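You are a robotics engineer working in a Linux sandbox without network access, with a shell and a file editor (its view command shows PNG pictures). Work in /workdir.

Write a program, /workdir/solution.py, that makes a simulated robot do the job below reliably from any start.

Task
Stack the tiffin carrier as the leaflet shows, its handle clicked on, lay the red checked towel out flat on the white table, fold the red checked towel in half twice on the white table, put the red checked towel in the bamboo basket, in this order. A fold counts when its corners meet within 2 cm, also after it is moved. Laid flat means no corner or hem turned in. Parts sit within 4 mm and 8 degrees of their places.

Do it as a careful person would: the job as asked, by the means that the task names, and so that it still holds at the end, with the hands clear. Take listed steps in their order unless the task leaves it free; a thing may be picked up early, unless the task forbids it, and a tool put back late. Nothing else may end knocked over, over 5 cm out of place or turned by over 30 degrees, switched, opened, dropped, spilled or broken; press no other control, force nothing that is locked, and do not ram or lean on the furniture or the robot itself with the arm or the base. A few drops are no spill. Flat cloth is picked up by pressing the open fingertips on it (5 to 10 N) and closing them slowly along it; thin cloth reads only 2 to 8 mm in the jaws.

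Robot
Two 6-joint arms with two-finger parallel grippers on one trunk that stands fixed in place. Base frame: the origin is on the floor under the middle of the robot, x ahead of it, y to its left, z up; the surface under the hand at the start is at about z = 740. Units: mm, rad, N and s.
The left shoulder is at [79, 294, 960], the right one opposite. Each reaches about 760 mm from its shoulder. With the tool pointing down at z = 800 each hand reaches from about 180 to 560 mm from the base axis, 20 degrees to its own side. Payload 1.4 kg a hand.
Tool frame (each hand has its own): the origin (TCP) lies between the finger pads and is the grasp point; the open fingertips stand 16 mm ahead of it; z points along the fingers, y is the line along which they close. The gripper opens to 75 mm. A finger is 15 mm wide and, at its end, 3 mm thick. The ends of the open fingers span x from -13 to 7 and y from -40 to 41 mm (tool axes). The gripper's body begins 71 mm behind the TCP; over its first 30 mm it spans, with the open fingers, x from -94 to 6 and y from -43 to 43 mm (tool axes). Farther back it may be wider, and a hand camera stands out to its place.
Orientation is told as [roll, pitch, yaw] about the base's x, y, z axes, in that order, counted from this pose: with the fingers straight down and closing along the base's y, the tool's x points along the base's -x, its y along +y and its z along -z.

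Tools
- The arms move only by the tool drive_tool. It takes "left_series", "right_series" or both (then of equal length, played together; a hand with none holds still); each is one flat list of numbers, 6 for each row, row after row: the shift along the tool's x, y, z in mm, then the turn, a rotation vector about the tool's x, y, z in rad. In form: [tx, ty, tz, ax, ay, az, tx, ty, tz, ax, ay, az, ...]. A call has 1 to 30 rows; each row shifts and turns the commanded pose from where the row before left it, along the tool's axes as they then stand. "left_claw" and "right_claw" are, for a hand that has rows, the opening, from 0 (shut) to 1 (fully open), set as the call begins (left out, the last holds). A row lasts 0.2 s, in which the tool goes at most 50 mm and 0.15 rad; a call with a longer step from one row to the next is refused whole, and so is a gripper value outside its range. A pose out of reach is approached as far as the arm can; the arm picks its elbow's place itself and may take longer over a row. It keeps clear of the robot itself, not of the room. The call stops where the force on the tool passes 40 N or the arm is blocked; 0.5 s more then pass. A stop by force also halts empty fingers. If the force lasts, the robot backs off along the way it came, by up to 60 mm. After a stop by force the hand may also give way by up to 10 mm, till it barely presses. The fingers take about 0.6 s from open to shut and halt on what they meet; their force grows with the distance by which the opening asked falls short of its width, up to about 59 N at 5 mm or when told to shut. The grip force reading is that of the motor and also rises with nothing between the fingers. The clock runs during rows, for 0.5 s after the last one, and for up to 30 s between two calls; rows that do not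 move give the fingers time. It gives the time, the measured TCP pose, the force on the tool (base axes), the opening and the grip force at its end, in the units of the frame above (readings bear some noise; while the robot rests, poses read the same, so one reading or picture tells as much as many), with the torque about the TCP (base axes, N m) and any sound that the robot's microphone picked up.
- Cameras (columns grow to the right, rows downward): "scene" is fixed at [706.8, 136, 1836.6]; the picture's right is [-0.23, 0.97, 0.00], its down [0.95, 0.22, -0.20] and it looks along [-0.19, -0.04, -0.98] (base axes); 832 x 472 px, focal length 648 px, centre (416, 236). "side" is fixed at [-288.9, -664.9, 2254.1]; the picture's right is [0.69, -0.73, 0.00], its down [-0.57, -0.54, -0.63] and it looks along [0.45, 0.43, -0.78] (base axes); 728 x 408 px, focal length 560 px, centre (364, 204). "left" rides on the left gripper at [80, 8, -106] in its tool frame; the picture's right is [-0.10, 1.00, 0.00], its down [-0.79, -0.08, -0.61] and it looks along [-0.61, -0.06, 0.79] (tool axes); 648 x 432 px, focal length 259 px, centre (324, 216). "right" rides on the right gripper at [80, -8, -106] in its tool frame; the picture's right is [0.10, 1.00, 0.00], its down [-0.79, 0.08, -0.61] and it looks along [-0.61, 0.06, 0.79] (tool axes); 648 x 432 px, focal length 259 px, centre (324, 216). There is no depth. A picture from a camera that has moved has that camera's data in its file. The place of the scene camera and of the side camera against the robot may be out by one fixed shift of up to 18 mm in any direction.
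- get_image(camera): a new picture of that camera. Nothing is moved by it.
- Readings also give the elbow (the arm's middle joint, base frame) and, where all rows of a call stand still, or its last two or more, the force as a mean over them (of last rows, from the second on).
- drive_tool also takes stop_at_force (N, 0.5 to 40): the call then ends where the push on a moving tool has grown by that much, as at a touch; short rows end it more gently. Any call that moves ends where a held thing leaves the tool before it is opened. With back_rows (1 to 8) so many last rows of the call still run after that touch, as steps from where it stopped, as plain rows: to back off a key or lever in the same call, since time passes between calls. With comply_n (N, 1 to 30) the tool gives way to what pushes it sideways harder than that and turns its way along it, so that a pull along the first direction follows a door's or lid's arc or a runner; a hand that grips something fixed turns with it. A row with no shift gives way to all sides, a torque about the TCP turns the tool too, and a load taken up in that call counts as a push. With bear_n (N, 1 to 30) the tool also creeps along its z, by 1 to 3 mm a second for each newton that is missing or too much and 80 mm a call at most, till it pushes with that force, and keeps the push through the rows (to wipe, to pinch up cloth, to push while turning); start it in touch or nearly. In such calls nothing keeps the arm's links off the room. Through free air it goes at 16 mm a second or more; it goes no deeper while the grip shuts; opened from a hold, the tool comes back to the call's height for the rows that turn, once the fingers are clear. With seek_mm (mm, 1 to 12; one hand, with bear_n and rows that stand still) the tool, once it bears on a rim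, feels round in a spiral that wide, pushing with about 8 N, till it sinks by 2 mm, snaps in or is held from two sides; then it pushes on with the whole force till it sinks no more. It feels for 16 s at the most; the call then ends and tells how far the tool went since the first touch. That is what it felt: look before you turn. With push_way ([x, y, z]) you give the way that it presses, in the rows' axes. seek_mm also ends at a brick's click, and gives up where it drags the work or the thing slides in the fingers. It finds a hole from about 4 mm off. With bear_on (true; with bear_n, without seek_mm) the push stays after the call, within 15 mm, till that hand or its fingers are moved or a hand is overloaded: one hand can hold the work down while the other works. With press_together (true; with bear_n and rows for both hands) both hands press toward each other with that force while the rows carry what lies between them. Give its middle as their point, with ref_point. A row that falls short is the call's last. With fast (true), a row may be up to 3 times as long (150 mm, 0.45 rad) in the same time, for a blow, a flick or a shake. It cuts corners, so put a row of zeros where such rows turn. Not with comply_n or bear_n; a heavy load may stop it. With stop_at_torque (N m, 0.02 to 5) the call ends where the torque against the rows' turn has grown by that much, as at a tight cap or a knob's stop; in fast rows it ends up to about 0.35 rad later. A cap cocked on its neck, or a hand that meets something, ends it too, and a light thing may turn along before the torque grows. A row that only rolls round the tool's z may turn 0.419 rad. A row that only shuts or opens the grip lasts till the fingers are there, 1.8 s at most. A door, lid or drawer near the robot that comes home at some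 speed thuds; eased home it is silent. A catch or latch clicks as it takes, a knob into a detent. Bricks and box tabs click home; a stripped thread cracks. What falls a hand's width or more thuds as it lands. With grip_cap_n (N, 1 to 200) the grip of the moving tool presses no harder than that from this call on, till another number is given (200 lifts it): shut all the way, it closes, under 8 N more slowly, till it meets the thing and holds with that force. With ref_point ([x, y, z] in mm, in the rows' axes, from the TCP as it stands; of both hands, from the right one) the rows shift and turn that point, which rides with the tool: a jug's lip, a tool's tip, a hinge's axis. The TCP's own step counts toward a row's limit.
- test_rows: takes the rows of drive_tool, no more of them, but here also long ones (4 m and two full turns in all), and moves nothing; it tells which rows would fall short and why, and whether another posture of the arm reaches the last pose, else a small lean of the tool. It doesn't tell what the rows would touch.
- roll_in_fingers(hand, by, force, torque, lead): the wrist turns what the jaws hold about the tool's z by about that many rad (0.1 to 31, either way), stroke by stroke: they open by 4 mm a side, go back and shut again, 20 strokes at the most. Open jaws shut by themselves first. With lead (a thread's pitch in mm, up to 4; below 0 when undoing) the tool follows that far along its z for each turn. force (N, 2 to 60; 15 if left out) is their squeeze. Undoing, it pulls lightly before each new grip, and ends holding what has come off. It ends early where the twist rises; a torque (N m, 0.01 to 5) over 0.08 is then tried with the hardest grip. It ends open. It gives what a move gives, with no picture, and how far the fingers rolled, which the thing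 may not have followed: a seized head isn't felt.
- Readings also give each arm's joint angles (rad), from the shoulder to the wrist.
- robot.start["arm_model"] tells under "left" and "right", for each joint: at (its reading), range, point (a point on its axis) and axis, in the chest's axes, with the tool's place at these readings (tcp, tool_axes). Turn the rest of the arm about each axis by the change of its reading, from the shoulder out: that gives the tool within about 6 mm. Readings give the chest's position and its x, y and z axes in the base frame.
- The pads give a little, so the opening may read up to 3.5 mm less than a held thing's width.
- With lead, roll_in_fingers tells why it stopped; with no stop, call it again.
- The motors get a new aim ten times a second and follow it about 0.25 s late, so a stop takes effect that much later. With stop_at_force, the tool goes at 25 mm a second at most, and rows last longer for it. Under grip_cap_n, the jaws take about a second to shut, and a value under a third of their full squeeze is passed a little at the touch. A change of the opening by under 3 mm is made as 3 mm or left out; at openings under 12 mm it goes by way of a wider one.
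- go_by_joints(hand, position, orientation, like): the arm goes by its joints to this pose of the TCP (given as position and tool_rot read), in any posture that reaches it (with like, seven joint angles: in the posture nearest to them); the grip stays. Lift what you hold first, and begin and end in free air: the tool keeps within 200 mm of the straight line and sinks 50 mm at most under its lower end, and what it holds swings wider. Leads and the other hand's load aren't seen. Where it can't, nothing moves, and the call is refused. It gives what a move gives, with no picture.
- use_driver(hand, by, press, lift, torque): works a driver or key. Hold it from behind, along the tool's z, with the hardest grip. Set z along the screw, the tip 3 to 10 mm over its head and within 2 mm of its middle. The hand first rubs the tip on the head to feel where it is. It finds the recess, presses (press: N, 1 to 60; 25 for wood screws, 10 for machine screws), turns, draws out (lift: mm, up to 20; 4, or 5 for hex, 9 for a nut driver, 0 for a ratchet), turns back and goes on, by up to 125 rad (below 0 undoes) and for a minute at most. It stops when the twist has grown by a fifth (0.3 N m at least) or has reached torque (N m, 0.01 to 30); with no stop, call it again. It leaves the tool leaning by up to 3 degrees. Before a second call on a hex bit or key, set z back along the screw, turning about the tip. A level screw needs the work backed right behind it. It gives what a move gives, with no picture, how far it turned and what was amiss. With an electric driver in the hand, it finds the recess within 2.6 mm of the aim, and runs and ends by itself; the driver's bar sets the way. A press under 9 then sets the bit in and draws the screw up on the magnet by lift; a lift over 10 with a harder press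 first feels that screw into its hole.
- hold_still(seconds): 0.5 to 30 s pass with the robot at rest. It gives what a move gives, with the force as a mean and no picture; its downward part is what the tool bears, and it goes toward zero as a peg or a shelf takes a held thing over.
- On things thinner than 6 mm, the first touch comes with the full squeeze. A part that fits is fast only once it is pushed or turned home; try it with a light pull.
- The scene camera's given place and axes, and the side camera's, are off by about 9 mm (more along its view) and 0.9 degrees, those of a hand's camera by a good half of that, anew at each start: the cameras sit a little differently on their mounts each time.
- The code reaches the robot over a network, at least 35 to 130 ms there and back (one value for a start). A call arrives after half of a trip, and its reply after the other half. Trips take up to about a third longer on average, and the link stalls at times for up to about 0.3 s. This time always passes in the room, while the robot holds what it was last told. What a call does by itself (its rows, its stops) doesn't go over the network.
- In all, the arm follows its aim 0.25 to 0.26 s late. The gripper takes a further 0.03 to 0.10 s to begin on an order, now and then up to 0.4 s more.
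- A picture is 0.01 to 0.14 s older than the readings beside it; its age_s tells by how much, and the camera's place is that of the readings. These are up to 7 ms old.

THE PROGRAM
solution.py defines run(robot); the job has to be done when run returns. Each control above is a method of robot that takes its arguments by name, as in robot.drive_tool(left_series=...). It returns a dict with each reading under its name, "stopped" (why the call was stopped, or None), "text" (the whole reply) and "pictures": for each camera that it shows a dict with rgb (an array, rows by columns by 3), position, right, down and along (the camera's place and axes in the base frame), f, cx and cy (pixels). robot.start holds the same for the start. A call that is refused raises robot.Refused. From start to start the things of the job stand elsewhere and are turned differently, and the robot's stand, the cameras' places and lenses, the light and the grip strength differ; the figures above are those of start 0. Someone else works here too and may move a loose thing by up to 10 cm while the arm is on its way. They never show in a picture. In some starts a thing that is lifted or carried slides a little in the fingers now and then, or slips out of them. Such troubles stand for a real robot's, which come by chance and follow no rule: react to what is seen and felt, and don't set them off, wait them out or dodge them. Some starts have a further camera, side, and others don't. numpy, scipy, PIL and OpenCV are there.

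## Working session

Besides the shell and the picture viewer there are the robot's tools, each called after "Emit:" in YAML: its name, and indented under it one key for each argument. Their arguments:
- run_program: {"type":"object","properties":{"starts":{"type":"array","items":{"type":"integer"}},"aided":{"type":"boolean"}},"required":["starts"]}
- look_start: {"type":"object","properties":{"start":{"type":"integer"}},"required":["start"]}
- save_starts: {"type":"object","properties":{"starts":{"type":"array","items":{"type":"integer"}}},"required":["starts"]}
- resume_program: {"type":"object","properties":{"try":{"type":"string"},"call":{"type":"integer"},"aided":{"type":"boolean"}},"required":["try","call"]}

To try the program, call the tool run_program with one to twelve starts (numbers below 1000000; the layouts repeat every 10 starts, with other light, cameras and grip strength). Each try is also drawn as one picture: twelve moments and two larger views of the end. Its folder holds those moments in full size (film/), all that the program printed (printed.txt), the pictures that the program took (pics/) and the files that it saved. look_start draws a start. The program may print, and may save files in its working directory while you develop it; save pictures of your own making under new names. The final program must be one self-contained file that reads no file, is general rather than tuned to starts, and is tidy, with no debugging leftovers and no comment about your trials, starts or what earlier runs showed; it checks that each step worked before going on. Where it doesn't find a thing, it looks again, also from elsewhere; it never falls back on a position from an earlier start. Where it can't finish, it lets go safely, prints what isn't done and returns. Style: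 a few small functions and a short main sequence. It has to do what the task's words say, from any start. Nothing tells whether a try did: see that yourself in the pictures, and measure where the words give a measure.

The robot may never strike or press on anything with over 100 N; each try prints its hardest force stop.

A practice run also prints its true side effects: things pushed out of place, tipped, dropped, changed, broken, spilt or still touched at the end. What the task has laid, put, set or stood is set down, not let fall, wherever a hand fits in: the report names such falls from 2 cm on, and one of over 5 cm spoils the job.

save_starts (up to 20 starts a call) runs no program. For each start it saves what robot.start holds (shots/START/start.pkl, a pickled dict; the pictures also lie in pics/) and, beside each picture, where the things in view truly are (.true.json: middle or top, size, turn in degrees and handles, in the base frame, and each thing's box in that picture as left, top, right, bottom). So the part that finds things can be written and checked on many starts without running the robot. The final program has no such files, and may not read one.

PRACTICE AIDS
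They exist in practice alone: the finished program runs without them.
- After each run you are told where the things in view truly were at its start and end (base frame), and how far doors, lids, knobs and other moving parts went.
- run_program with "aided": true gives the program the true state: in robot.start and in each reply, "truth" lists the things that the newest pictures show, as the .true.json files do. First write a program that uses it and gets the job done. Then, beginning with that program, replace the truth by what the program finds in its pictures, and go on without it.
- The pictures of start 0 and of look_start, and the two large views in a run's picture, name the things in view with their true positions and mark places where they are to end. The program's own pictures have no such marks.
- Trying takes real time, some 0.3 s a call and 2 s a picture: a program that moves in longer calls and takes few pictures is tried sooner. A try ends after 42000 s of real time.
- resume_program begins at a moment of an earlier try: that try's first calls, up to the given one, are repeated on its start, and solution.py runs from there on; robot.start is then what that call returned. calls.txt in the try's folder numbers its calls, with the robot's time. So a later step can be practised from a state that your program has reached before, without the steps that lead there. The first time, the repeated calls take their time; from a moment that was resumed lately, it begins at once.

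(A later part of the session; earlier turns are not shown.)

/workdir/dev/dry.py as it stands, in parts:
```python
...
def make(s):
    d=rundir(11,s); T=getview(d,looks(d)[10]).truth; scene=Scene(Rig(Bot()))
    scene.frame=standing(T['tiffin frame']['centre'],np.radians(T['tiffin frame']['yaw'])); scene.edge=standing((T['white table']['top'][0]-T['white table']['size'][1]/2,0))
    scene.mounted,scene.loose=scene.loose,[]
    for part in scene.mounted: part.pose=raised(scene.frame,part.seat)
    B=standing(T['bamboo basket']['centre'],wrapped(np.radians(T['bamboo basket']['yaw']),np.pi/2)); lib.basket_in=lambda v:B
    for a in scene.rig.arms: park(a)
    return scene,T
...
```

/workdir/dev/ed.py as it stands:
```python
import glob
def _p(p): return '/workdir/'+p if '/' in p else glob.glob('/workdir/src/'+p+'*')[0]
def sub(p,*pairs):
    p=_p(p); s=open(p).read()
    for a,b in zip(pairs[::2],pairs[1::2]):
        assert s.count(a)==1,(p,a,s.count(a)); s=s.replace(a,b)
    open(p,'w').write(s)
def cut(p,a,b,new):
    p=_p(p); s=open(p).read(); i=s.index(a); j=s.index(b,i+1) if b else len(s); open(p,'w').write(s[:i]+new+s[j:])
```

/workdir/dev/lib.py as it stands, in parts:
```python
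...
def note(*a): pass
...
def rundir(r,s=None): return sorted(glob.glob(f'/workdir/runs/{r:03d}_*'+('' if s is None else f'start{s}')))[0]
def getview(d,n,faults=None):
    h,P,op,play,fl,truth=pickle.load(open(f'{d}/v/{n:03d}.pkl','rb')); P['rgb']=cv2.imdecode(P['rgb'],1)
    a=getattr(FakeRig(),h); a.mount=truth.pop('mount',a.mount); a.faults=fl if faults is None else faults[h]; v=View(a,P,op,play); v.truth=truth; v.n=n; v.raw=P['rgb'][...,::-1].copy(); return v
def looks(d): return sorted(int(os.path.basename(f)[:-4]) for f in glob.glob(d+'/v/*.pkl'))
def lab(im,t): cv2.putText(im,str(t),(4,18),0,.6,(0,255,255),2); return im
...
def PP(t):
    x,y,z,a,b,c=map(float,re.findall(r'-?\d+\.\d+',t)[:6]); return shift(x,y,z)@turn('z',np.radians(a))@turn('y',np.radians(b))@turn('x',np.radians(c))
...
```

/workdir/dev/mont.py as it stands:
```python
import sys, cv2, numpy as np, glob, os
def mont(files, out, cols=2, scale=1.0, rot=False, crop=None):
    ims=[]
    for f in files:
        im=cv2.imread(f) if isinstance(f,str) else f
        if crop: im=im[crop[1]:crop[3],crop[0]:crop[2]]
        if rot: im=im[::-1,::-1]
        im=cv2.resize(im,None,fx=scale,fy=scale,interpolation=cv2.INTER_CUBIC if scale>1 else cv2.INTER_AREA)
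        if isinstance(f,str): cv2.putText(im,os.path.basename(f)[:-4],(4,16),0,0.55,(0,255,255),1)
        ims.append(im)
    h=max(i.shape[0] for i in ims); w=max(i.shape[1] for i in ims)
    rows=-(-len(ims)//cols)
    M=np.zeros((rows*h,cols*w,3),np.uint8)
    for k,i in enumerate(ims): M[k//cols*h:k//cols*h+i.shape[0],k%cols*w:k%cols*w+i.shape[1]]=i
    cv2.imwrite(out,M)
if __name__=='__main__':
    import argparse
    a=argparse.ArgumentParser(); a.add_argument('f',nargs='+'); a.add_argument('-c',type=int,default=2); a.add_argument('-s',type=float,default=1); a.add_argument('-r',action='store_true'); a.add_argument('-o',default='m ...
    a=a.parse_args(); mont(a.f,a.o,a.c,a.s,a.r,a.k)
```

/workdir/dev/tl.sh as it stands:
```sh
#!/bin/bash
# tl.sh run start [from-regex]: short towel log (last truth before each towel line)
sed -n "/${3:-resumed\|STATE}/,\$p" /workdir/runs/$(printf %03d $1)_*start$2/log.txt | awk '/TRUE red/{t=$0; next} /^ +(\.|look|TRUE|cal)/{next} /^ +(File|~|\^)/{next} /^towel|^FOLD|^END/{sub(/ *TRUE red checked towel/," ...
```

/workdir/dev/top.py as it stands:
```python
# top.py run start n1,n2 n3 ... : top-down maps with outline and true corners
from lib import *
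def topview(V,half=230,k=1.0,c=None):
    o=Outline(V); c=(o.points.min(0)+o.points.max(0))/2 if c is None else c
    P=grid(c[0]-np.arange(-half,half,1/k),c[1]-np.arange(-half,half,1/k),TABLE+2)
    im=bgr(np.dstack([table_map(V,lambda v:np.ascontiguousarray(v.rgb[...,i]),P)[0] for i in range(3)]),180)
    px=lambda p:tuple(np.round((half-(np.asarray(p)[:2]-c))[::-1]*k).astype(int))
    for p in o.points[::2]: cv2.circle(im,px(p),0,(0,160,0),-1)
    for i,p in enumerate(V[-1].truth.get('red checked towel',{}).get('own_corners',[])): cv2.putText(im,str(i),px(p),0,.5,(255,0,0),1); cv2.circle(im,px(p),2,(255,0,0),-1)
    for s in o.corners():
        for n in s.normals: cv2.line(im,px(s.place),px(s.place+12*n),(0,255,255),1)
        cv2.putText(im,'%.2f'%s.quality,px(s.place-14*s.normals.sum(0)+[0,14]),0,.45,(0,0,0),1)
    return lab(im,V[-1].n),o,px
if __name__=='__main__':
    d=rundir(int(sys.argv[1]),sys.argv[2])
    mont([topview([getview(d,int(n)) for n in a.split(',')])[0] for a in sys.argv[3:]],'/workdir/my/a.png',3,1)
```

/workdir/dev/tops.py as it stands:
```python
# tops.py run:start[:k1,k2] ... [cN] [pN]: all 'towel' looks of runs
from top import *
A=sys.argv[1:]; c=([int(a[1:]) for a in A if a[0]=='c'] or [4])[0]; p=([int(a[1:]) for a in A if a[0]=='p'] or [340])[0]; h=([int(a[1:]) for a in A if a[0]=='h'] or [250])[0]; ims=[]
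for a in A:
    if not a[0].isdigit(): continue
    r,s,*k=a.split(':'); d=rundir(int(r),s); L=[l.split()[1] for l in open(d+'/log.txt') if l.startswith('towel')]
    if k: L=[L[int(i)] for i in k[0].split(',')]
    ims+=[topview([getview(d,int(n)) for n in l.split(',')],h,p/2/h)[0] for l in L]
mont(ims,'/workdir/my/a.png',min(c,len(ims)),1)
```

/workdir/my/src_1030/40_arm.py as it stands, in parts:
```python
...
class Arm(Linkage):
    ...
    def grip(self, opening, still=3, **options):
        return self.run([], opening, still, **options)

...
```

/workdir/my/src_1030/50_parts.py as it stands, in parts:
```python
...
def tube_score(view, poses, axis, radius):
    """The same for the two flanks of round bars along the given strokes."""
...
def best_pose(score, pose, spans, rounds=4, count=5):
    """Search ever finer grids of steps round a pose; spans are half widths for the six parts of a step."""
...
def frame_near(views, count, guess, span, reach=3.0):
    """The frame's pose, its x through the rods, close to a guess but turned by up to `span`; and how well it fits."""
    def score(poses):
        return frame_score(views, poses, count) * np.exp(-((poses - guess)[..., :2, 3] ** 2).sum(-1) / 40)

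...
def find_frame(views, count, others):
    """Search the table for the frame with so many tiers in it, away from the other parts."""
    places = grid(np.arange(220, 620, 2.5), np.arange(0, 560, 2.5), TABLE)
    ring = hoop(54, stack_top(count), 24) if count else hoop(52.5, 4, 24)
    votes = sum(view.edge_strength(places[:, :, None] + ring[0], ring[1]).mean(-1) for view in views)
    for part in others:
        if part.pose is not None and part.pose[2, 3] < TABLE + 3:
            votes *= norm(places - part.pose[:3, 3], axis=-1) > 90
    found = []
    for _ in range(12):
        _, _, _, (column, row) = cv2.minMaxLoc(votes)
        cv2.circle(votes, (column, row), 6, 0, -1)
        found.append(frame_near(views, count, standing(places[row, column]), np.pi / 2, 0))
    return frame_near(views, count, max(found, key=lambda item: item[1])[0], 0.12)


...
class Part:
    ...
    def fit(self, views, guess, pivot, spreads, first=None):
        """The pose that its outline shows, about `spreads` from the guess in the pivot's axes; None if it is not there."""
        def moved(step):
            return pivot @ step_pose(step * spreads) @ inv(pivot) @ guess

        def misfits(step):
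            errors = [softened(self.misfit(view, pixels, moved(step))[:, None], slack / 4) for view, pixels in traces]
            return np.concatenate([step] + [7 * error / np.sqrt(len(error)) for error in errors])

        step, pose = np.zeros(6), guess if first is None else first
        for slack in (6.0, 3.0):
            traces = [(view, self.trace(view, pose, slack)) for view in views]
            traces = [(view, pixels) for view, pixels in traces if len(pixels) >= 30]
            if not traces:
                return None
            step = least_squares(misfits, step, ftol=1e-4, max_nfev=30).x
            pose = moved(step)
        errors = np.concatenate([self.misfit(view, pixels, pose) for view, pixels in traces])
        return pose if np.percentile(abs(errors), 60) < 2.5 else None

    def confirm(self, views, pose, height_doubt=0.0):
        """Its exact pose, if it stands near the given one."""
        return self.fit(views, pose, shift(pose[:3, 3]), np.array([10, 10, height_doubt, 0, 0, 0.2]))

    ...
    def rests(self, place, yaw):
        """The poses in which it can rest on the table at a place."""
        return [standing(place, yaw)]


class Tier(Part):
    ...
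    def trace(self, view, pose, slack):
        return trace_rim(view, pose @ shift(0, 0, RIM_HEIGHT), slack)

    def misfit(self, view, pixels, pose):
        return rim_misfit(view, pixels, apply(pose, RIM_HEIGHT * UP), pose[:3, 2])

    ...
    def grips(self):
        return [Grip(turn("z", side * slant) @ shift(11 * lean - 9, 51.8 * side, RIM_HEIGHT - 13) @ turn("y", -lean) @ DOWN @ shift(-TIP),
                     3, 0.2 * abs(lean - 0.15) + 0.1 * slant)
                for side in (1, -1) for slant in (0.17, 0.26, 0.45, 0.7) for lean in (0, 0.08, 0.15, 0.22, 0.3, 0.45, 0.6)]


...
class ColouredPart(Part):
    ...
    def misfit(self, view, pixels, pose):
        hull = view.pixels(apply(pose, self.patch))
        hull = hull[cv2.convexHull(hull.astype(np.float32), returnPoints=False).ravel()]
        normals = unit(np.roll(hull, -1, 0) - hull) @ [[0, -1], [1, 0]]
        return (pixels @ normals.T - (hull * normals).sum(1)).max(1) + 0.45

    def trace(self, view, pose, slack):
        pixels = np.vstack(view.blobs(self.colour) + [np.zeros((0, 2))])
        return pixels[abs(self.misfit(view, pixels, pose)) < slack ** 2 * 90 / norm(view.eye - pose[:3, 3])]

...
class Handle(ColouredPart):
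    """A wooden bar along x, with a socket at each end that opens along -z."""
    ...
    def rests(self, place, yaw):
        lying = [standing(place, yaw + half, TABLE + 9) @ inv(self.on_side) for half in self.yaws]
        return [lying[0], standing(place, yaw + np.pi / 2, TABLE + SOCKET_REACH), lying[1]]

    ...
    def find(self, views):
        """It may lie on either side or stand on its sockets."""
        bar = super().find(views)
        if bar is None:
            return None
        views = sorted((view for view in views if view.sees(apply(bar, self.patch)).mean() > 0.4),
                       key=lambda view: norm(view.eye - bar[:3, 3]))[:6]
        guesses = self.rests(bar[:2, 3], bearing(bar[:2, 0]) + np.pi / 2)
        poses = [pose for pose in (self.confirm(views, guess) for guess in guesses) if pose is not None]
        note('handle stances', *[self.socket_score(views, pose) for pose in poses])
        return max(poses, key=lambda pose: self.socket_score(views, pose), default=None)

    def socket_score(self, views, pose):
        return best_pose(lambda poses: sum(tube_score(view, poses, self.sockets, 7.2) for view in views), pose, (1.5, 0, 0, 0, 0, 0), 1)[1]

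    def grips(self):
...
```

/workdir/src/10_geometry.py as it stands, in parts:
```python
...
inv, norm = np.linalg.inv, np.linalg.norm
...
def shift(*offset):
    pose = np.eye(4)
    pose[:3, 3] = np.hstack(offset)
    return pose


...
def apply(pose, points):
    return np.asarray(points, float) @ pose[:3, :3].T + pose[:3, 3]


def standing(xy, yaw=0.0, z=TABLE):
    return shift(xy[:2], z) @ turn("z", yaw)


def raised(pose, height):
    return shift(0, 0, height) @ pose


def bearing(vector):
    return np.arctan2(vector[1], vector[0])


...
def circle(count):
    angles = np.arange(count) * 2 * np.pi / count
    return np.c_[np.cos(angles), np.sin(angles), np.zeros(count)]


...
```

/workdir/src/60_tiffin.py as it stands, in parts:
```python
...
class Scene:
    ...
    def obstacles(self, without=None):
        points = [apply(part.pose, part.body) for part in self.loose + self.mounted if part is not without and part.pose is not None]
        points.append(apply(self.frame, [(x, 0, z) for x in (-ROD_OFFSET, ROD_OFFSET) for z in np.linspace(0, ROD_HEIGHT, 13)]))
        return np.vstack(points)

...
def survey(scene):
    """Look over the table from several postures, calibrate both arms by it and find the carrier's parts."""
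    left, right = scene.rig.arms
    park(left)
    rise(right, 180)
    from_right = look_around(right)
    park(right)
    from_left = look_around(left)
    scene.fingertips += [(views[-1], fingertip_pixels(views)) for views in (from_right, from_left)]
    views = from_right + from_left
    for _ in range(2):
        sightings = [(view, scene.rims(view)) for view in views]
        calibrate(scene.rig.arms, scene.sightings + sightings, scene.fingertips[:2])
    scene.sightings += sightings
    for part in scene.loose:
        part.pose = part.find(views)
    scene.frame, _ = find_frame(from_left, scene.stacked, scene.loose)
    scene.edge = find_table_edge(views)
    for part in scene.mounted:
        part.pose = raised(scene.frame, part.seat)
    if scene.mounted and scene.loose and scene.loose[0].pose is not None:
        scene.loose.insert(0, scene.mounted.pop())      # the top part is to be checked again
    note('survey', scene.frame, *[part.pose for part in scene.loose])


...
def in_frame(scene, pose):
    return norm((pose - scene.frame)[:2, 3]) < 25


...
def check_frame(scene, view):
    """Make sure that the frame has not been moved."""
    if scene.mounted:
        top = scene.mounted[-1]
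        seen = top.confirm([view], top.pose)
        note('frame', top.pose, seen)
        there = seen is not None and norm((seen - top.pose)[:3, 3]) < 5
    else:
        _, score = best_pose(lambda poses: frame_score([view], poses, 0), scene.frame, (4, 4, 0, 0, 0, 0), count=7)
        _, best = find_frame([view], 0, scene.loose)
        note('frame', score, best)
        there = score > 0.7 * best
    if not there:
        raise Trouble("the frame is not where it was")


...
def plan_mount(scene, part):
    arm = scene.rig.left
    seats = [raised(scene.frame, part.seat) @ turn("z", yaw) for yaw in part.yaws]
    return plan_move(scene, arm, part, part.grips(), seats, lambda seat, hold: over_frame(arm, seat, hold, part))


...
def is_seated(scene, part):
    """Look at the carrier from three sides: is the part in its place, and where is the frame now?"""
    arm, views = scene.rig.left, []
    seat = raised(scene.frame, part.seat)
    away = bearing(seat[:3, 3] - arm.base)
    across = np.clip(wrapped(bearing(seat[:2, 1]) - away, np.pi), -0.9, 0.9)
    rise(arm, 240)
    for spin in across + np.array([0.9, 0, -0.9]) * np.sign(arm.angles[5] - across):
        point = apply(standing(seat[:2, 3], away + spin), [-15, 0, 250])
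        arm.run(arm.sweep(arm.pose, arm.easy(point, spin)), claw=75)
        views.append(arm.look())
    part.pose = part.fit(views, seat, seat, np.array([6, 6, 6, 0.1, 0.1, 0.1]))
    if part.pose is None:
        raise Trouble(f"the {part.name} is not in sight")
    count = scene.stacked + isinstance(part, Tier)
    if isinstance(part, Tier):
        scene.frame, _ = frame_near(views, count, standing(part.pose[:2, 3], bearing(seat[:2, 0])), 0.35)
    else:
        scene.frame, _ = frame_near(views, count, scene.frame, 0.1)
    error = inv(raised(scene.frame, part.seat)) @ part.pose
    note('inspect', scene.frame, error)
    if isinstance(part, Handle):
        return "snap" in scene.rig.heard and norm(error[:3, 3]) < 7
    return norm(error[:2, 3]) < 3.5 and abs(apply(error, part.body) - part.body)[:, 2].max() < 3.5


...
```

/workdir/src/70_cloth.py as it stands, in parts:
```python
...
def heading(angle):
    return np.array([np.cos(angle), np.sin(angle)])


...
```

```bash
cd /workdir/dev; python3 - <<'E'
from ed import *
sub('50_parts','''        _, _, _, (column, row) = cv2.minMaxLoc(votes)
        cv2.circle(votes, (column, row), 6, 0, -1)
        found.append(frame_near(views, count, standing(places[row, column]), np.pi / 2, 0))
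''','''        _, vote, _, (column, row) = cv2.minMaxLoc(votes)
        cv2.circle(votes, (column, row), 6, 0, -1)
        pose, score = frame_near(views, count, standing(places[row, column]), np.pi / 2, 0)
        found.append((pose, score * vote ** count))
''',
'** 2).sum(-1) / 40)','** 2).sum(-1) / (20 + 2.5 * reach ** 2))',
'''        return pose if np.percentile(abs(errors), 60) < 2.5 else None
''','''        return pose if np.percentile(abs(errors), 60) < max(2.5, 500 / norm(views[0].eye - pose[:3, 3])) else None
''',
'''        note('handle stances', *[self.socket_score(views, pose) for pose in poses])
        return max(poses, key=lambda pose: self.socket_score(views, pose), default=None)

    def socket_score(self, views, pose):
        return best_pose(lambda poses: sum(tube_score(view, poses, self.sockets, 7.2) for view in views), pose, (1.5, 0, 0, 0, 0, 0), 1)[1]
''','''        note('handle stances', *[self.score(views, pose) for pose in poses])
        return max(poses, key=lambda pose: self.score(views, pose), default=None)

    def score(self, views, pose):
        """How well both the sockets and the wood fit the views."""
        _, sockets = best_pose(lambda poses: sum(tube_score(view, poses, self.sockets, 7.2) for view in views), pose, (1.5, 0, 0, 0, 0, 0), 1)
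        errors = np.concatenate([self.misfit(view, self.trace(view, pose, 6.0), pose) for view in views])
        return sockets / (0.5 + abs(errors).mean())
''',
'(0.17, 0.26, 0.45, 0.7)','(0.17, 0.26, 0.45, 0.7, 0.95, 1.15)')
sub('60_tiffin','''    scene.frame, _ = find_frame(from_left, scene.stacked, scene.loose)
''','''    frame, score = find_frame(from_left, scene.stacked, scene.loose)
    if not scene.mounted or frame_near(from_left, scene.stacked, scene.frame, 0.02, 0)[1] < 0.8 * score or not in_frame(scene, frame):
        scene.frame = frame
''',
'frame_near(views, count, scene.frame, 0.1)','frame_near(views, count, scene.frame, 0.14, 6)',
'norm((seen - top.pose)[:3, 3]) < 5','norm((seen - top.pose)[:3, 3]) < (12 if isinstance(view.arm.held, Lid) else 6)')
E
cat > t42.py <<'E'
exec(open('dry.py').read().split('for s in (20')[0])
d=rundir(37,34); v=getview(d,210); H=Handle('h',0); print(H.confirm([v],PP('502.6 166.0 749.0 y-86.4 p0.0 r90.0'))[:3,3])
rng=np.random.default_rng(int(sys.argv[1])); NM=('rice tier','rendang tier','green bean tier','tiffin lid','tiffin handle')
def setup(s):
    scene,T=make(s); scene.loose,scene.mounted=scene.mounted,[]
    for p,n in zip(scene.loose,NM): p.pose=p.rests(T[n]['centre'],np.radians(T[n]['yaw'])+(np.pi/2 if 'handle' in n else 0))[0]
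    return scene,T
def ok(scene,k):
    part=scene.loose[0]; left=scene.rig.left
    if k<4 and plan_mount(scene,part): return 'm'
    class Done(Exception): pass
    def tk(sc,p,plan): raise Done(plan.arm.name[0]+('s' if plan.grip.width==15 else ''))
    lib.take=tk
    try: (stand_up if k==4 else bring_closer)(scene,part)
    except Done as e: return str(e)
    except Trouble: return 'FAIL'
def stage(scene,k):
    scene.mounted,scene.loose=scene.loose[:k],scene.loose[k:]
    for part in scene.mounted: part.pose=raised(scene.frame,part.seat)
scene,T=setup(27); stage(scene,2); scene.loose[0].pose=standing((541,254),np.radians(-80)); t=time.time(); print(ok(scene,2),time.time()-t)
t=time.time()
while time.time()-t<200:
    s=rng.choice((20,21,22,13,24,25,16,27,28,29)); scene,T=setup(s); k=rng.choice([0,1,2,2,2,3,4]); stage(scene,k); part=scene.loose[0]
    m=shift(heading(rng.uniform(0,7))*rng.uniform(30,90),0); fr=rng.random()<.3
    if fr:
        scene.frame=m@scene.frame
        for p in scene.mounted: p.pose=m@p.pose
    else: part.pose=m@part.pose
    if cdist(apply(part.pose,part.body)[:,:2],scene.obstacles(part)[:,:2]).min()<12 or min(part.pose[0,3],scene.frame[0,3])<scene.edge[0,3]+55 or norm((part.pose-scene.frame)[:2,3])<115: continue
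    r=ok(scene,k); print(r if r!='FAIL' else f'\nFAIL {s} {k} {part.pose[:2,3]} {np.degrees(bearing(part.pose[:2,0])):.0f} {scene.frame[:2,3]}\n',end=' ',flush=True)
E
python3 t42.py 1 > /tmp/a1 2>&1 & python3 t42.py 2 2>&1 | tail -n +3 | head -c 1500; wait; head -c 1500 /tmp/a1
```

```text
m m m ls m m m ls ls m m m m ls m m m ls r m m ls m l ls m ls m m m m m ls m 
FAIL 20 2 [529. 249.] -93 [405.73 219.08]
 ls m ls m m m l m m m m m r m m ls m m m m ls ls m m m m ls m m m m m m m m r m m m m ls ls ls m m m m m m ls m m m m ls m m m ls m ls l ls m m m r ls m m m ls m m m ls ls m m m m ls m l ls m ls m m m m ls m m m ls m m m m ls m ls m m m ls ls m m m m m ls ls m m ls m ls m m m ls m m ls m m m m m ls m m ls m m m m ls ls m m m m ls m m m ls m l ls m m m m r m ls m m ls m m m m m m ls ls m m ls m m m m m m ls m m m m m l m ls l m m m m m m m m m m m m m ls m r m m m m m m m ls m m ls m l m m m ls m m m m ls m m m m l m m m m ls m m l m m m m r m m m m m m m m m m ls m m m m m ls ls m ls m m m m ls ls m m ls ls m ls m m m m m ls l [502.21 164.65 749.  ]
m 0.3814082145690918
m m m 
FAIL 27 4 [572. 103.] -108 [420.07 205.56]
 m m m r m m m m m m ls m m ls l m m m m m m 
FAIL 28 2 [541.96 375.18] -97 [420. 350.]
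 m m m ls m m m l m m m m m ls m m 
FAIL 20 2 [529. 249.] -93 [405.43 232.52]
 r 
FAIL 25 2 [559.38 406.09] -97 [439. 398.]
 m m m m 
FAIL 25 3 [716.5   50.19] 119 [439. 398.]
 ls m m m ls m 
FAIL 27 4 [572. 103.] -108 [427.88 187.55]
 m ls m m m m m m m ls m ls m m m ls m m ls ls m m m m m m m m ls m m m ls m m m m m m r m m ls m m m m m m ls m m r m l m ls m l ls ls m m m m l m ls m m m m m m m m ls m m m r r m ls l m ls m 
FAIL 27 4 [578.69 161.31] -108 [398. 264.]
 m m m ls m m m m m ls m m m r m m ls m m m m l m ls ls m m ls m m m l ls m m m m m m 
```

```bash
cd /workdir/dev; for s in 30 36 39; do echo == $s; CAP=1500 W=150 ./tl.sh 37 $s "STEP lay" | grep -v -E "^(box|STATE|STEP|$)"; done; for s in 31 36 39; do grep -B9 "TROUBLE the left hand is blocked (lay" ../runs/037_start$s/log.txt | grep -E "^ +\. |close" | sed 's/  */ /g' | cut -c1-110 | sed -n '1p;$p'; done; python3 tops.py 37:30 37:36 37:39 37:31 37:35 c7 p230
```

```text
== 30
towel 295,297 ([467,-205] 0.72) ([388,-351] 0.20) ([588,-381] 0.05) ([601,-284] 0.03) ([448,-378] 0.00)
close 299 ([469,-201] 0.68) ([591,-405] 0.40) ([609,-278] 0.02) ([524,-398] 0.00)
gather right <476.9 -231.3 759.0 | y5.7 p0.0> 46.00 2.60 309
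  T ([[633,-183,741],[359,-216,741],[412,-233,741],[702,-347,763]],0.37,781)
towel 315 ([362,-211] 0.77) ([426,-320] 0.00) ([436,-175] 0.00)
close 317 ([365,-214] 0.75) ([640,-182] 0.60) ([436,-323] 0.26) ([565,-364] 0.00) ([799,-503] 0.00) ([439,-175] 0.00)
gather left <417.0 -248.8 757.7 | y-59.1 p-45.8> 46.00 2.90 334
   !! 335 {'left hand out of reach, approached as far as the arm can': 'row 21 (row 21: joint 4 at its end (1 is at the shoulder); short by 12.0 mm an
span 274.82
  T ([[546,-64,744],[587,52,758],[590,66,757],[687,-180,765]],0.27,786)
towel 345 ([548,-64] 0.70) ([752,38] 0.01) ([601,122] 0.01) ([630,-223] 0.00) ([799,-235] 0.00)
close 347 ([549,-68] 0.57) ([779,28] 0.02) ([715,-170] 0.00)
gather left <578.5 -58.3 757.7 | y-73.1 p-45.8> 46.00 2.00 363
span 175.08
   !! 369 {'left hand out of reach, approached as far as the arm can': 'row 7 (row 7: the arm would meet the other arm; short by 10.0 mm and 0.035 rad
  T ([[384,-99,3],[431,-224,5],[353,-45,13],[152,20,47]],0.33,80)
towel 380,382 ([317,-241] 0.00) ([316,-182] 0.00) ([180,-132] 0.00)
== 36
towel 246,248,250 ([356,-114] 0.73) ([494,-228] 0.17) ([445,-321] 0.05) ([254,-273] 0.00) ([285,-305] 0.00)
close 252 ([356,-116] 0.66) ([504,-231] 0.00)
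gather right <359.7 -146.5 759.0 | y-2.6 p0.0> 46.00 3.60 260
  T ([[483,-154,741],[282,-93,742],[336,-170,742],[547,-326,742]],0.59,775)
towel 266 ([275,-89] 0.80) ([541,-117] 0.03) ([267,-284] 0.00)
   !! 267 {'left hand out of reach, approached as far as the arm can': 'row 4 (row 4: the arm would meet the other arm; short by 26.0 mm and 0.052 rad
close 268 ([268,-281] 0.28) ([591,-376] 0.00) ([602,-310] 0.00) ([546,-115] 0.00)
   !! 269 {'left hand out of reach, approached as far as the arm can': 'row 1 (row 1: the arm would meet the other arm; short by 12.0 mm and 0.087 rad
   !! 270 {'left hand out of reach, approached as far as the arm can': 'row 1 (row 1: the arm would meet the other arm; short by 18.0 mm and 0.087 rad
   !! 271 {'left hand out of reach, approached as far as the arm can': 'row 1 (row 1: the arm would meet the other arm; short by 19.0 mm and 0.105 rad
   !! 272 {'left hand out of reach, approached as far as the arm can': 'row 1 (row 1: the arm would meet the other arm; short by 20.0 mm and 0.105 rad
   !! 273 {'left hand out of reach, approached as far as the arm can': 'row 1 (row 1: the arm would meet the other arm; short by 16.0 mm and 0.087 rad
   !! 274 {'left hand out 
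== 39
towel 264,266 ([482,-371] 0.41) ([676,-254] 0.10) ([673,-369] 0.01) ([519,-215] 0.00)
close 268 ([484,-372] 0.49) ([593,-192] 0.01) ([521,-192] 0.00) ([682,-232] 0.00)
gather right <511.6 -357.4 759.0 | y102.1 p0.0> 46.00 1.80 277
  T ([[373,-217,747],[416,-175,742],[563,-464,741],[614,-256,748]],0,761)
towel 286,288 ([566,-457] 0.83) ([532,-107] 0.72) ([719,-406] 0.05) ([659,-222] 0.05) ([380,-214] 0.00)
close 290 ([567,-454] 0.84) ([662,-213] 0.36) ([722,-389] 0.24)
gather right <577.6 -426.0 759.8 | y-20.1 p-18.3> 46.00 1.80 302
  T ([[293,-176,739],[448,-225,741],[669,-399,745],[422,-216,745]],0.38,768)
towel 308 ([296,-171] 0.74) ([357,-344] 0.02)
   !! 309 {'left hand out of reach, approached as far as the arm can': 'row 5 (row 5: the arm would meet the other arm; short by 3.0 mm and 0.0 rad)'}
close 310 ([301,-218] 0.00) ([718,-423] 0.00)
   !! 311 {'left hand out of reach, approached as far as the arm can': 'row 1 (row 1: the arm would meet the other arm; short by 36.0 mm and 0.087 rad
   !! 312 {'left hand out of reach, approached as far as the arm can': 'row 1 (row 1: the arm would meet the other arm; short by 17.0 mm and 0.035 rad
   !! 313 {'left hand out of reach, approached as far as the arm can': 'row 1 (row 1: the arm
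 . 546 l t717 n4 <332.6 -107.8 860.2 | y-49.9 p-18.4 r-0.3> F [-1.0,1.6,-0.2] op 28.90
 . 549 l t719 n3 <332.5 -107.8 860.1 | y-49.9 p-18.4 r-0.3> F [-1.1,1.4,0.2] op 28.90
 . 272 l t326 n5 <266.4 -156.2 856.3 | y-64.5 p-15.0 r-0.2> F [0.1,1.5,0.2] op 46.40
 . 275 l t329 n4 <266.4 -156.2 856.3 | y-64.5 p-15.0 r-0.2> F [-0.4,-0.2,0.3] op 46.40
 . 314 l t402 n3 <319.6 -208.2 844.0 | y-62.4 p-28.6 r-0.2> F [-1.1,1.7,0.6] op 45.50
 . 317 l t404 n2 <319.6 -208.2 844.0 | y-62.4 p-28.6 r-0.2> F [-0.2,1.4,-0.4] op 45.50
```

View /workdir/my/a.png

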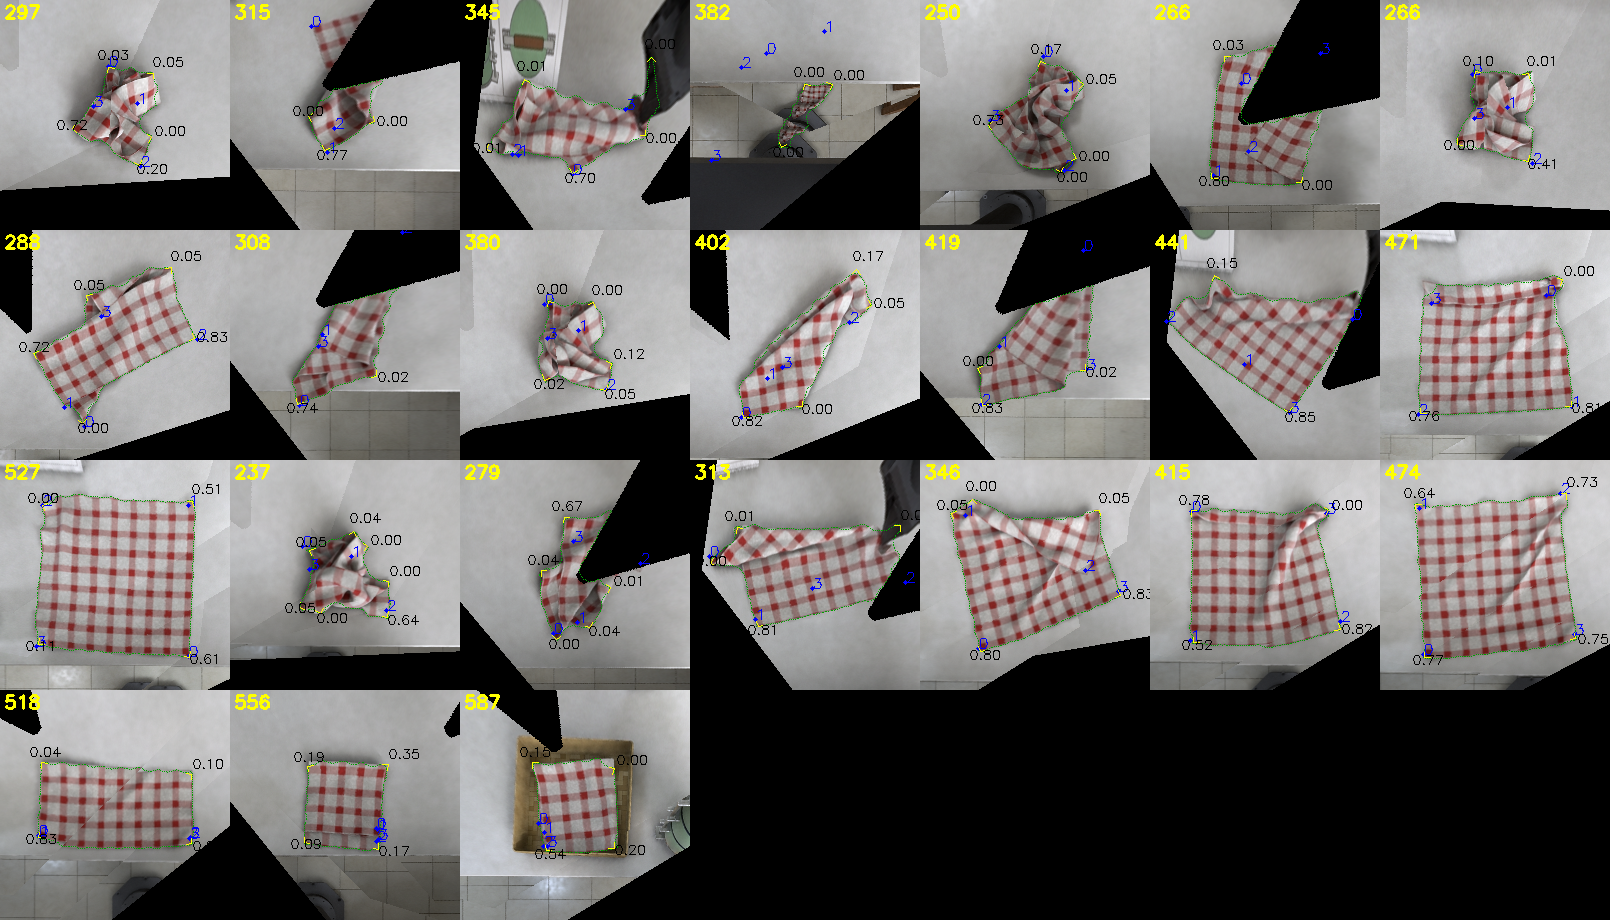

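```bash
cd /workdir/dev; sed -n '/look 363/,/towel 380/p' ../runs/037_start30/log.txt | sed 's/  */ /g; s/ F \[[^ ]*//; s/TRUE red checked towel/T/' | cut -c1-150 | head -36; python3 tops.py 37:32 37:33 37:38 c8 p200
```

```text
 look 363 left
gather left <578.5 -58.3 757.7 | y-73.1 p-45.8 r0.0> 46.00 2.00 363
 . 364 l t460 n20 <475.6 10.3 1080.8 | y-63.7 p-33.5 r14.5> op 2.00
 . 364 r t460 n20 <481.5 -168.6 1085.7 | y61.0 p-22.9 r-18.3> op 2.40
 T ([[512,-138,926],[487,-64,782],[395,22,1018],[521,-139,1099]],0.14,1107)
 . 365 l t461 n2 <475.3 11.6 1077.6 | y-63.7 p-33.8 r13.1> op 2.00
 . 365 r t461 n2 <481.4 -170.6 1085.4 | y61.8 p-23.8 r-17.9> op 2.40
 T ([[514,-139,925],[497,-63,784],[400,32,1010],[521,-141,1099]],0.14,1107)
 . 366 l t462 n2 <474.3 13.9 1079.1 | y-64.5 p-35.4 r12.6> op 2.00
 . 366 r t462 n2 <481.4 -173.1 1087.1 | y62.4 p-25.2 r-16.9> op 2.40
 T ([[513,-136,929],[478,-70,789],[404,41,1009],[519,-139,1100]],0.14,1109)
span 175.08
 . 367 l t464 n4 <477.1 11.5 1080.6 | y-64.0 p-35.0 r15.1> op 2.00
 . 367 r t464 n4 <480.8 -168.6 1087.7 | y61.2 p-22.9 r-18.4> op 2.40
 T ([[514,-146,928],[487,-68,784],[399,34,1015],[519,-136,1098]],0.14,1109)
 . 368 l t467 n11 <271.4 8.5 1082.1 | y-43.6 p-23.7 r-2.7> op 2.00
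 . 368 r t467 n11 <268.8 -165.2 1084.7 | y46.2 p-22.5 r-6.4> op 2.40
 T ([[310,-144,920],[293,-60,779],[187,6,1031],[311,-140,1091]],0.13,1107)
 . 369 l t469 n30 <264.0 14.0 966.7 | y-44.2 p-8.2 r-2.0> op 2.00
 . 369 r t469 n30 <268.5 -162.4 965.1 | y44.5 p-9.1 r-1.3> op 2.40
 !! 369 {'left hand out of reach, approached as far as the arm can': 'row 7 (row 7: the arm would meet the other arm; short by 10.0 mm and 0.035 rad)'
 T ([[285,-133,790],[269,-41,663],[187,0,921],[309,-135,958]],0.13,993)
 . 370 l t470 n1 <264.0 21.9 964.9 | y-44.5 p-6.8 r-0.3> op 19.80
 . 370 r t470 n1 <263.0 -173.5 964.9 | y44.7 p-6.1 r-2.5> op 19.60
 T ([[381,-99,3],[431,-224,6],[353,-45,15],[152,20,47]],0.33,80)
 . 371 l t472 n8 <292.8 52.1 1016.9 | y-44.2 p-12.0 r0.1> op 19.80
 . 371 r t472 n8 <286.6 -202.6 1019.8 | y45.6 p-6.8 r-3.6> op 19.60
 T ([[384,-99,3],[431,-224,5],[353,-45,13],[152,20,47]],0.33,80)
 . 372 l t475 n10 <278.4 396.3 986.4 | y24.2 p-3.1 r-0.0> op 19.80
 . 373 r t476 n5 <448.6 -145.8 942.8 | y21.3 p-8.9 r-0.4> op 0.00
 look 374 right
 . 375 r t478 n5 <456.5 -359.9 942.4 | y-10.2 p-6.0 r0.0> op 0.00
 look 376 right
 . 377 r t480 n5 <560.1 -233.4 920.8 | y6.7 p-22.6 r0.2> op 0.00
 look 378 right
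 . 379 r t482 n5 <346.7 -217.7 939.7 | y15.0 p5.9 r0.1> op 0.00
```

View /workdir/my/a.png

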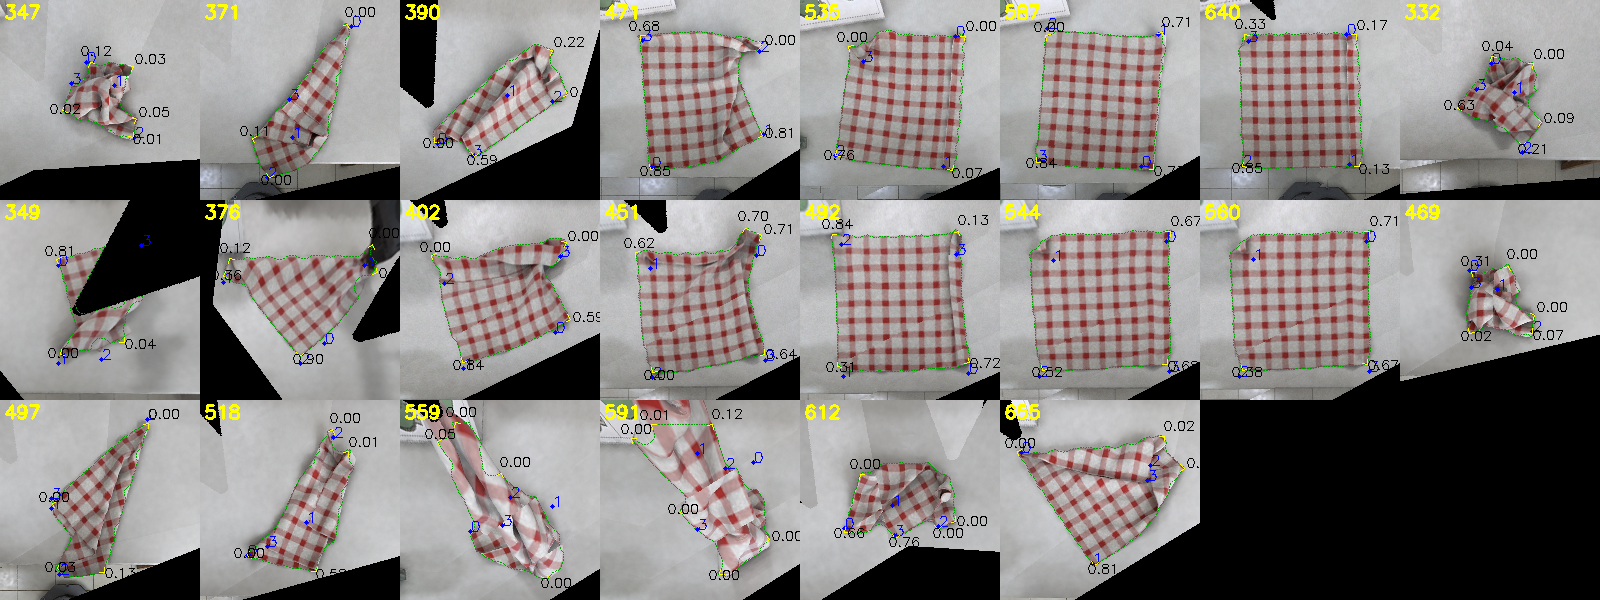

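```bash
cd /workdir/dev; for s in 32 33; do sed -n '/^towel 4[4-7]/,$p' ../runs/037_start$s/log.txt | grep -E "^(gather|span|towel)" | sed 's/ 759.[0-9] |//; s/ r-\?0.0//; s/\.[0-9]*//g' | cut -c1-56 | awk '/^towel/{print ""; printf "%s: ",$2; next}{sub("gather ",""); printf "%s | ",$0}'; done; cat > zoom.py <<'E'
# zoom.py run start n... [cN]: crops round the fingertips
from lib import *
d=rundir(int(sys.argv[1]),sys.argv[2]); A=sys.argv[3:]; c=([int(a[1:]) for a in A if a[0]=='c'] or [6])[0]; ims=[]
for a in A:
    if a[0]=='r': d=rundir(*[f(x) for f,x in zip((int,str),a[1:].split(':'))])
    if a[0].isdigit():
        for n in looks(d):
            if int(a.split('-')[0])<=n<=int(a.split('-')[-1]): ims.append(lab(getview(d,n).raw[90:280,194:454].copy(),n))
mont(ims,'/workdir/my/a.png',c,1)
E
```

```text
465,467,469,471: right <355 36 y48 p0> 29 0 481 | right <351 38 y49 p0> 34 0 493 | right <343 41 y54 p0> 40 1 505 | left <625 72 758 | y-44 p-36> 29 2 517 | span 280 | 
529,531,533,535: right <376 -170 y124 p0> 46 2 545 | left <383 81 y-144 p0> 29 0 556 | left <380 82 y-140 p0> 34 1 568 | span 248 | 
581,583,585,587: right <358 -214 y123 p0> 29 0 597 | right <358 -214 y123 p0> 34 1 609 | left <362 39 y-140 p0> 29 1 620 | span 263 | 
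634,636,638,640: right <342 -215 y123 p0> 46 2 651 | left <319 36 y-138 p0> 29 0 663 | left <315 36 y-137 p0> 34 0 675 | left <317 37 y-140 p0> 40 0 687 | left <326 43 y-133 p0> 47 2 700 | span 250 | 
447,449,451: right <421 -264 y116 p0> 29 2 461 | left <401 -19 y-120 p0> 46 2 473 | span 238 | 
486,488,490,492: right <410 -237 y121 p0> 29 0 502 | right <409 -243 y116 p0> 34 2 514 | left <411 35 y-143 p0> 46 2 525 | span 269 | 
538,540,542,544: 
554,556,558,560: right <709 -249 757 | y25 p-45> 29 0 578 | 
```

```bash
cd /workdir/dev; python3 zoom.py 37 32 510-517 540-545 550-556 562-568 591-597 603-609 614-620 r37:33 496-502 508-514 519-525 455-461 467-473; sed -n '/^gather left <411.*/,/^towel/p' ../runs/037_start33/log.txt | grep -v look | tail -19 | head -13 | sed 's/  */ /g; s/ F \[[^ ]*//; s/TRUE red checked towel/T/' | cut -c1-150
```

```text
 . 531 l t690 n11 <281.9 52.9 1083.6 | y-45.3 p-22.3 r-0.3> op 2.30
 . 531 r t690 n11 <282.4 -211.1 1085.7 | y49.4 p-27.5 r-13.9> op 2.00
 T ([[259,-213,1083],[264,45,1075],[221,105,807],[308,-206,804]],0.13,1111)
 . 532 l t696 n30 <653.2 44.6 752.4 | y-53.2 p-39.8 r19.2> op 2.30
 . 532 r t696 n30 <657.1 -216.6 755.1 | y49.6 p-22.7 r-18.5> op 1.80
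 T ([[651,-223,741],[634,35,745],[343,77,741],[363,-250,741]],0.91,781)
 . 533 l t702 n1 <653.3 48.1 749.8 | y-53.0 p-39.6 r19.7> op 20.30
 . 533 r t702 n1 <659.9 -220.4 754.8 | y49.3 p-23.1 r-19.0> op 19.80
 T ([[651,-221,759],[633,36,742],[345,76,741],[364,-250,741]],0.95,770)
 . 534 l t704 n8 <676.4 81.4 800.4 | y-52.5 p-38.5 r19.9> op 20.30
 . 534 r t704 n8 <681.7 -252.0 798.5 | y50.9 p-26.2 r-23.7> op 19.80
 T ([[704,-260,753],[657,22,754],[366,59,741],[379,-268,741]],0.98,755)
 . 535 l t706 n9 <678.2 80.7 982.4 | y-55.7 p-44.0 r24.8> op 20.30
```

View /workdir/my/a.png

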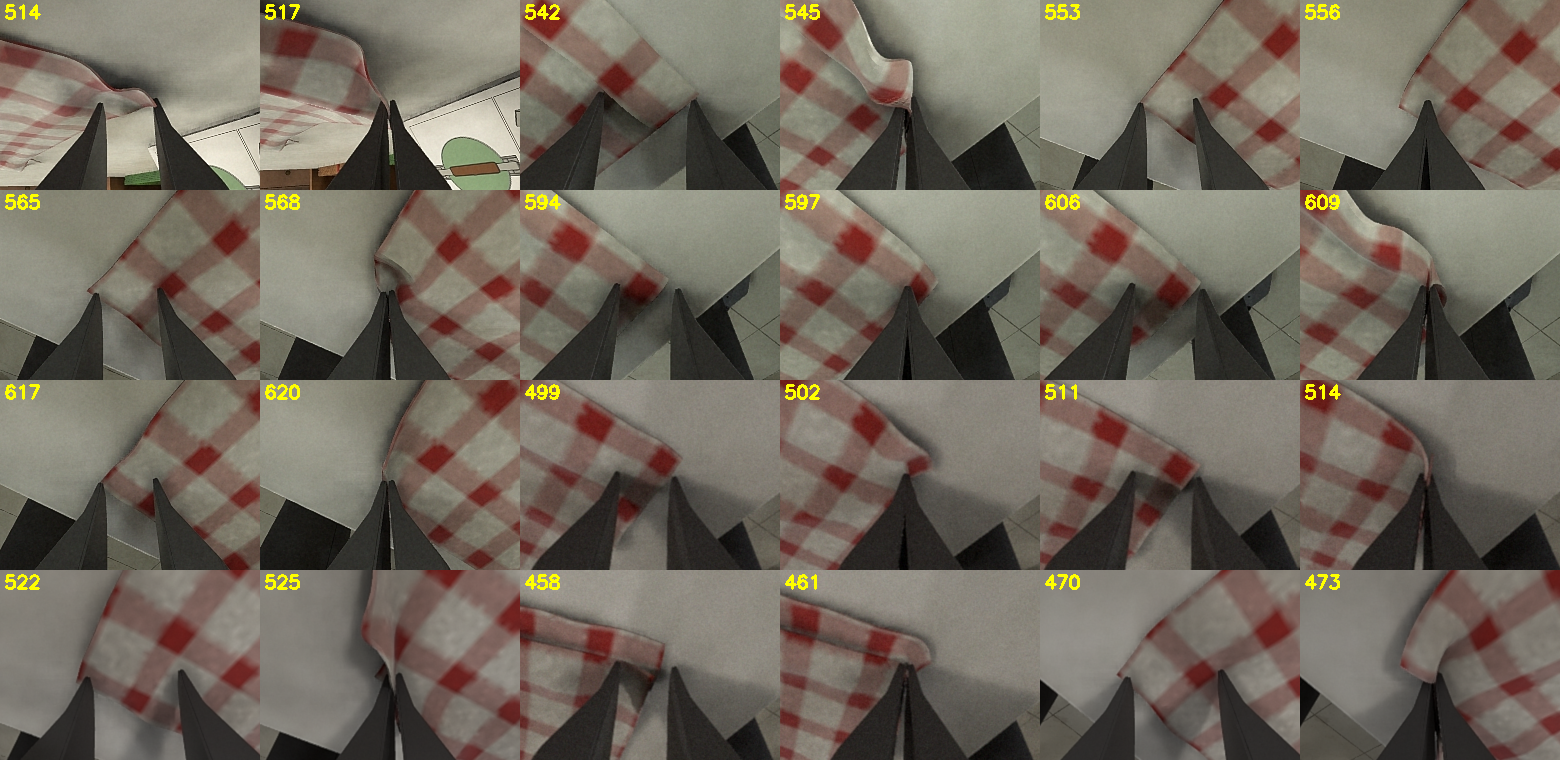

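```bash
cd /workdir/dev; cat > mv.sh <<'E'
#!/bin/bash
# mv.sh run start first last: compact move log between two call numbers
awk -v a=$3 -v b=$4 '/^ +(\.|look) /{n=$2} n>=a&&n<=b' /workdir/runs/$(printf %03d $1)_*start$2/log.txt | grep -v "^   look" | sed 's/  */ /g; s/TRUE red checked towel/T/; s/ | / /; s/ t[0-9]* n/ n/' | { [ -n "$F" ] && cat || sed 's/ F \[[^ ]*//'; } | sed -E '/^ \./s/(-?[0-9]+)\.[0-9]([ >,]|\])/\1\2/g' | cut -c1-${W:-130} | head -c ${CAP:-3500}
E
chmod +x mv.sh; ./mv.sh 37 38 527 537; echo; ./mv.sh 37 35 518 585 | grep -E "^ T|walk|gather|FOLD|basket"; python3 zoom.py 37 38 534-538 r37:35 519-548 560-575
```

```text
 . 527 r n1 <652 -319 739 y45 p-41 r0> op 2.90
 T ([[416,-90,760],[503,-236,744],[704,-326,744],[443,-139,750]],0.38,777)
 . 528 r n4 <658 -318 742 y46 p-41 r0> op 2.90
 T ([[416,-90,760],[504,-236,744],[710,-324,746],[443,-139,750]],0.38,778)
 T ([[417,-90,760],[504,-236,744],[710,-324,746],[443,-139,750]],0.38,777)
gather right <651.3 -324.8 758.3 y46.9 p-41.3 r0.0> 46.00 2.90 529
 . 530 r n3 <633 -315 756 y46 p-41 r0> op 2.90
 T ([[416,-90,760],[503,-236,744],[678,-334,759],[443,-139,750]],0.37,792)
 . 531 l n15 <365 -205 839 y-58 p-31 r0> op 0.00
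 T ([[416,-90,760],[503,-236,744],[678,-334,759],[443,-139,750]],0.37,791)
close 532 ([373.2,-267.0] 0.67) ([755.4,-379.0] 0.00)
 . 533 l n2 <382 -258 787 y-57 p-40 r-0> op 29.00
 . 534 l n2 <386 -261 758 y-56 p-41 r0> op 29.00
 . 535 l n1 <383 -256 748 y-56 p-40 r-0> op 29.00
 . 536 l n1 <386 -259 754 y-56 p-41 r-0> op 29.00
 . 537 l n3 <387 -260 748 y-56 p-41 r-0> op 29.00

FOLD [421.3,-30.6] [171.5,331.2] [164.2,321.0] 10.66 (0.82 0.82 0.06 0.09)
 T ([[384,130,754],[382,128,741],[365,-195,741],[363,-191,742]],0.47,766)
 T ([[384,130,754],[382,127,741],[369,-194,741],[367,-191,742]],0.47,767)
gather right <487.9 -33.5 761.7 y-2.5 p-14.3 r0.0> 72 3.20 528
 T ([[385,127,754],[383,125,741],[373,-192,741],[371,-189,742]],0.46,784)
 T ([[385,127,755],[383,125,741],[373,-192,741],[371,-189,742]],0.46,781)
 T ([[386,129,755],[383,126,741],[373,-194,741],[371,-190,742]],0.46,776)
 T ([[400,126,754],[398,124,741],[375,-193,741],[373,-190,742]],0.44,779)
walk 3.50 533
 T ([[400,125,754],[398,124,741],[375,-193,741],[373,-190,742]],0.44,791)
 T ([[400,125,754],[398,124,741],[376,-193,741],[373,-190,742]],0.44,784)
 T ([[401,122,754],[398,121,741],[376,-193,741],[373,-190,742]],0.44,784)
walk 3.50 538
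 T ([[402,118,754],[399,117,741],[379,-191,741],[377,-187,742]],0.42,803)
 T ([[402,119,754],[399,117,741],[379,-191,741],[377,-187,742]],0.43,790)
 T ([[402,119,754],[399,117,741],[379,-191,741],[377,-187,742]],0.43,789)
 T ([[398,112,754],[396,111,741],[379,-188,741],[377,-184,742]],0.41,791)
walk 3.80 543
 T ([[355,6,792],[352,-31,790],[354,-21,757],[355,-26,765]],08,948)
 T ([[246,-63,788],[274,-51,786],[281,-84,761],[302,-75,767]],08,947)
 T ([[360,-71,758],[360,-72,746],[335,-70,749],[340,-75,741]],0.23,789)
 T ([[360,-71,758],[360,-72,747],[334,-70,749],[340,-75,741]],0.24,789)
 T ([[363,-71,758],[361,-72,747],[335,-70,750],[341,-75,742]],0.27,758)
FOLD [412.2,0.6] [180.1,162.7] [171.5,165.6] 7.65 (0.12 0.16 0.38 0.29)
STEP put_in_basket
basket 0.83 <462.0 586.0 740.0 y-2.6 p0.0 r0.0>
```

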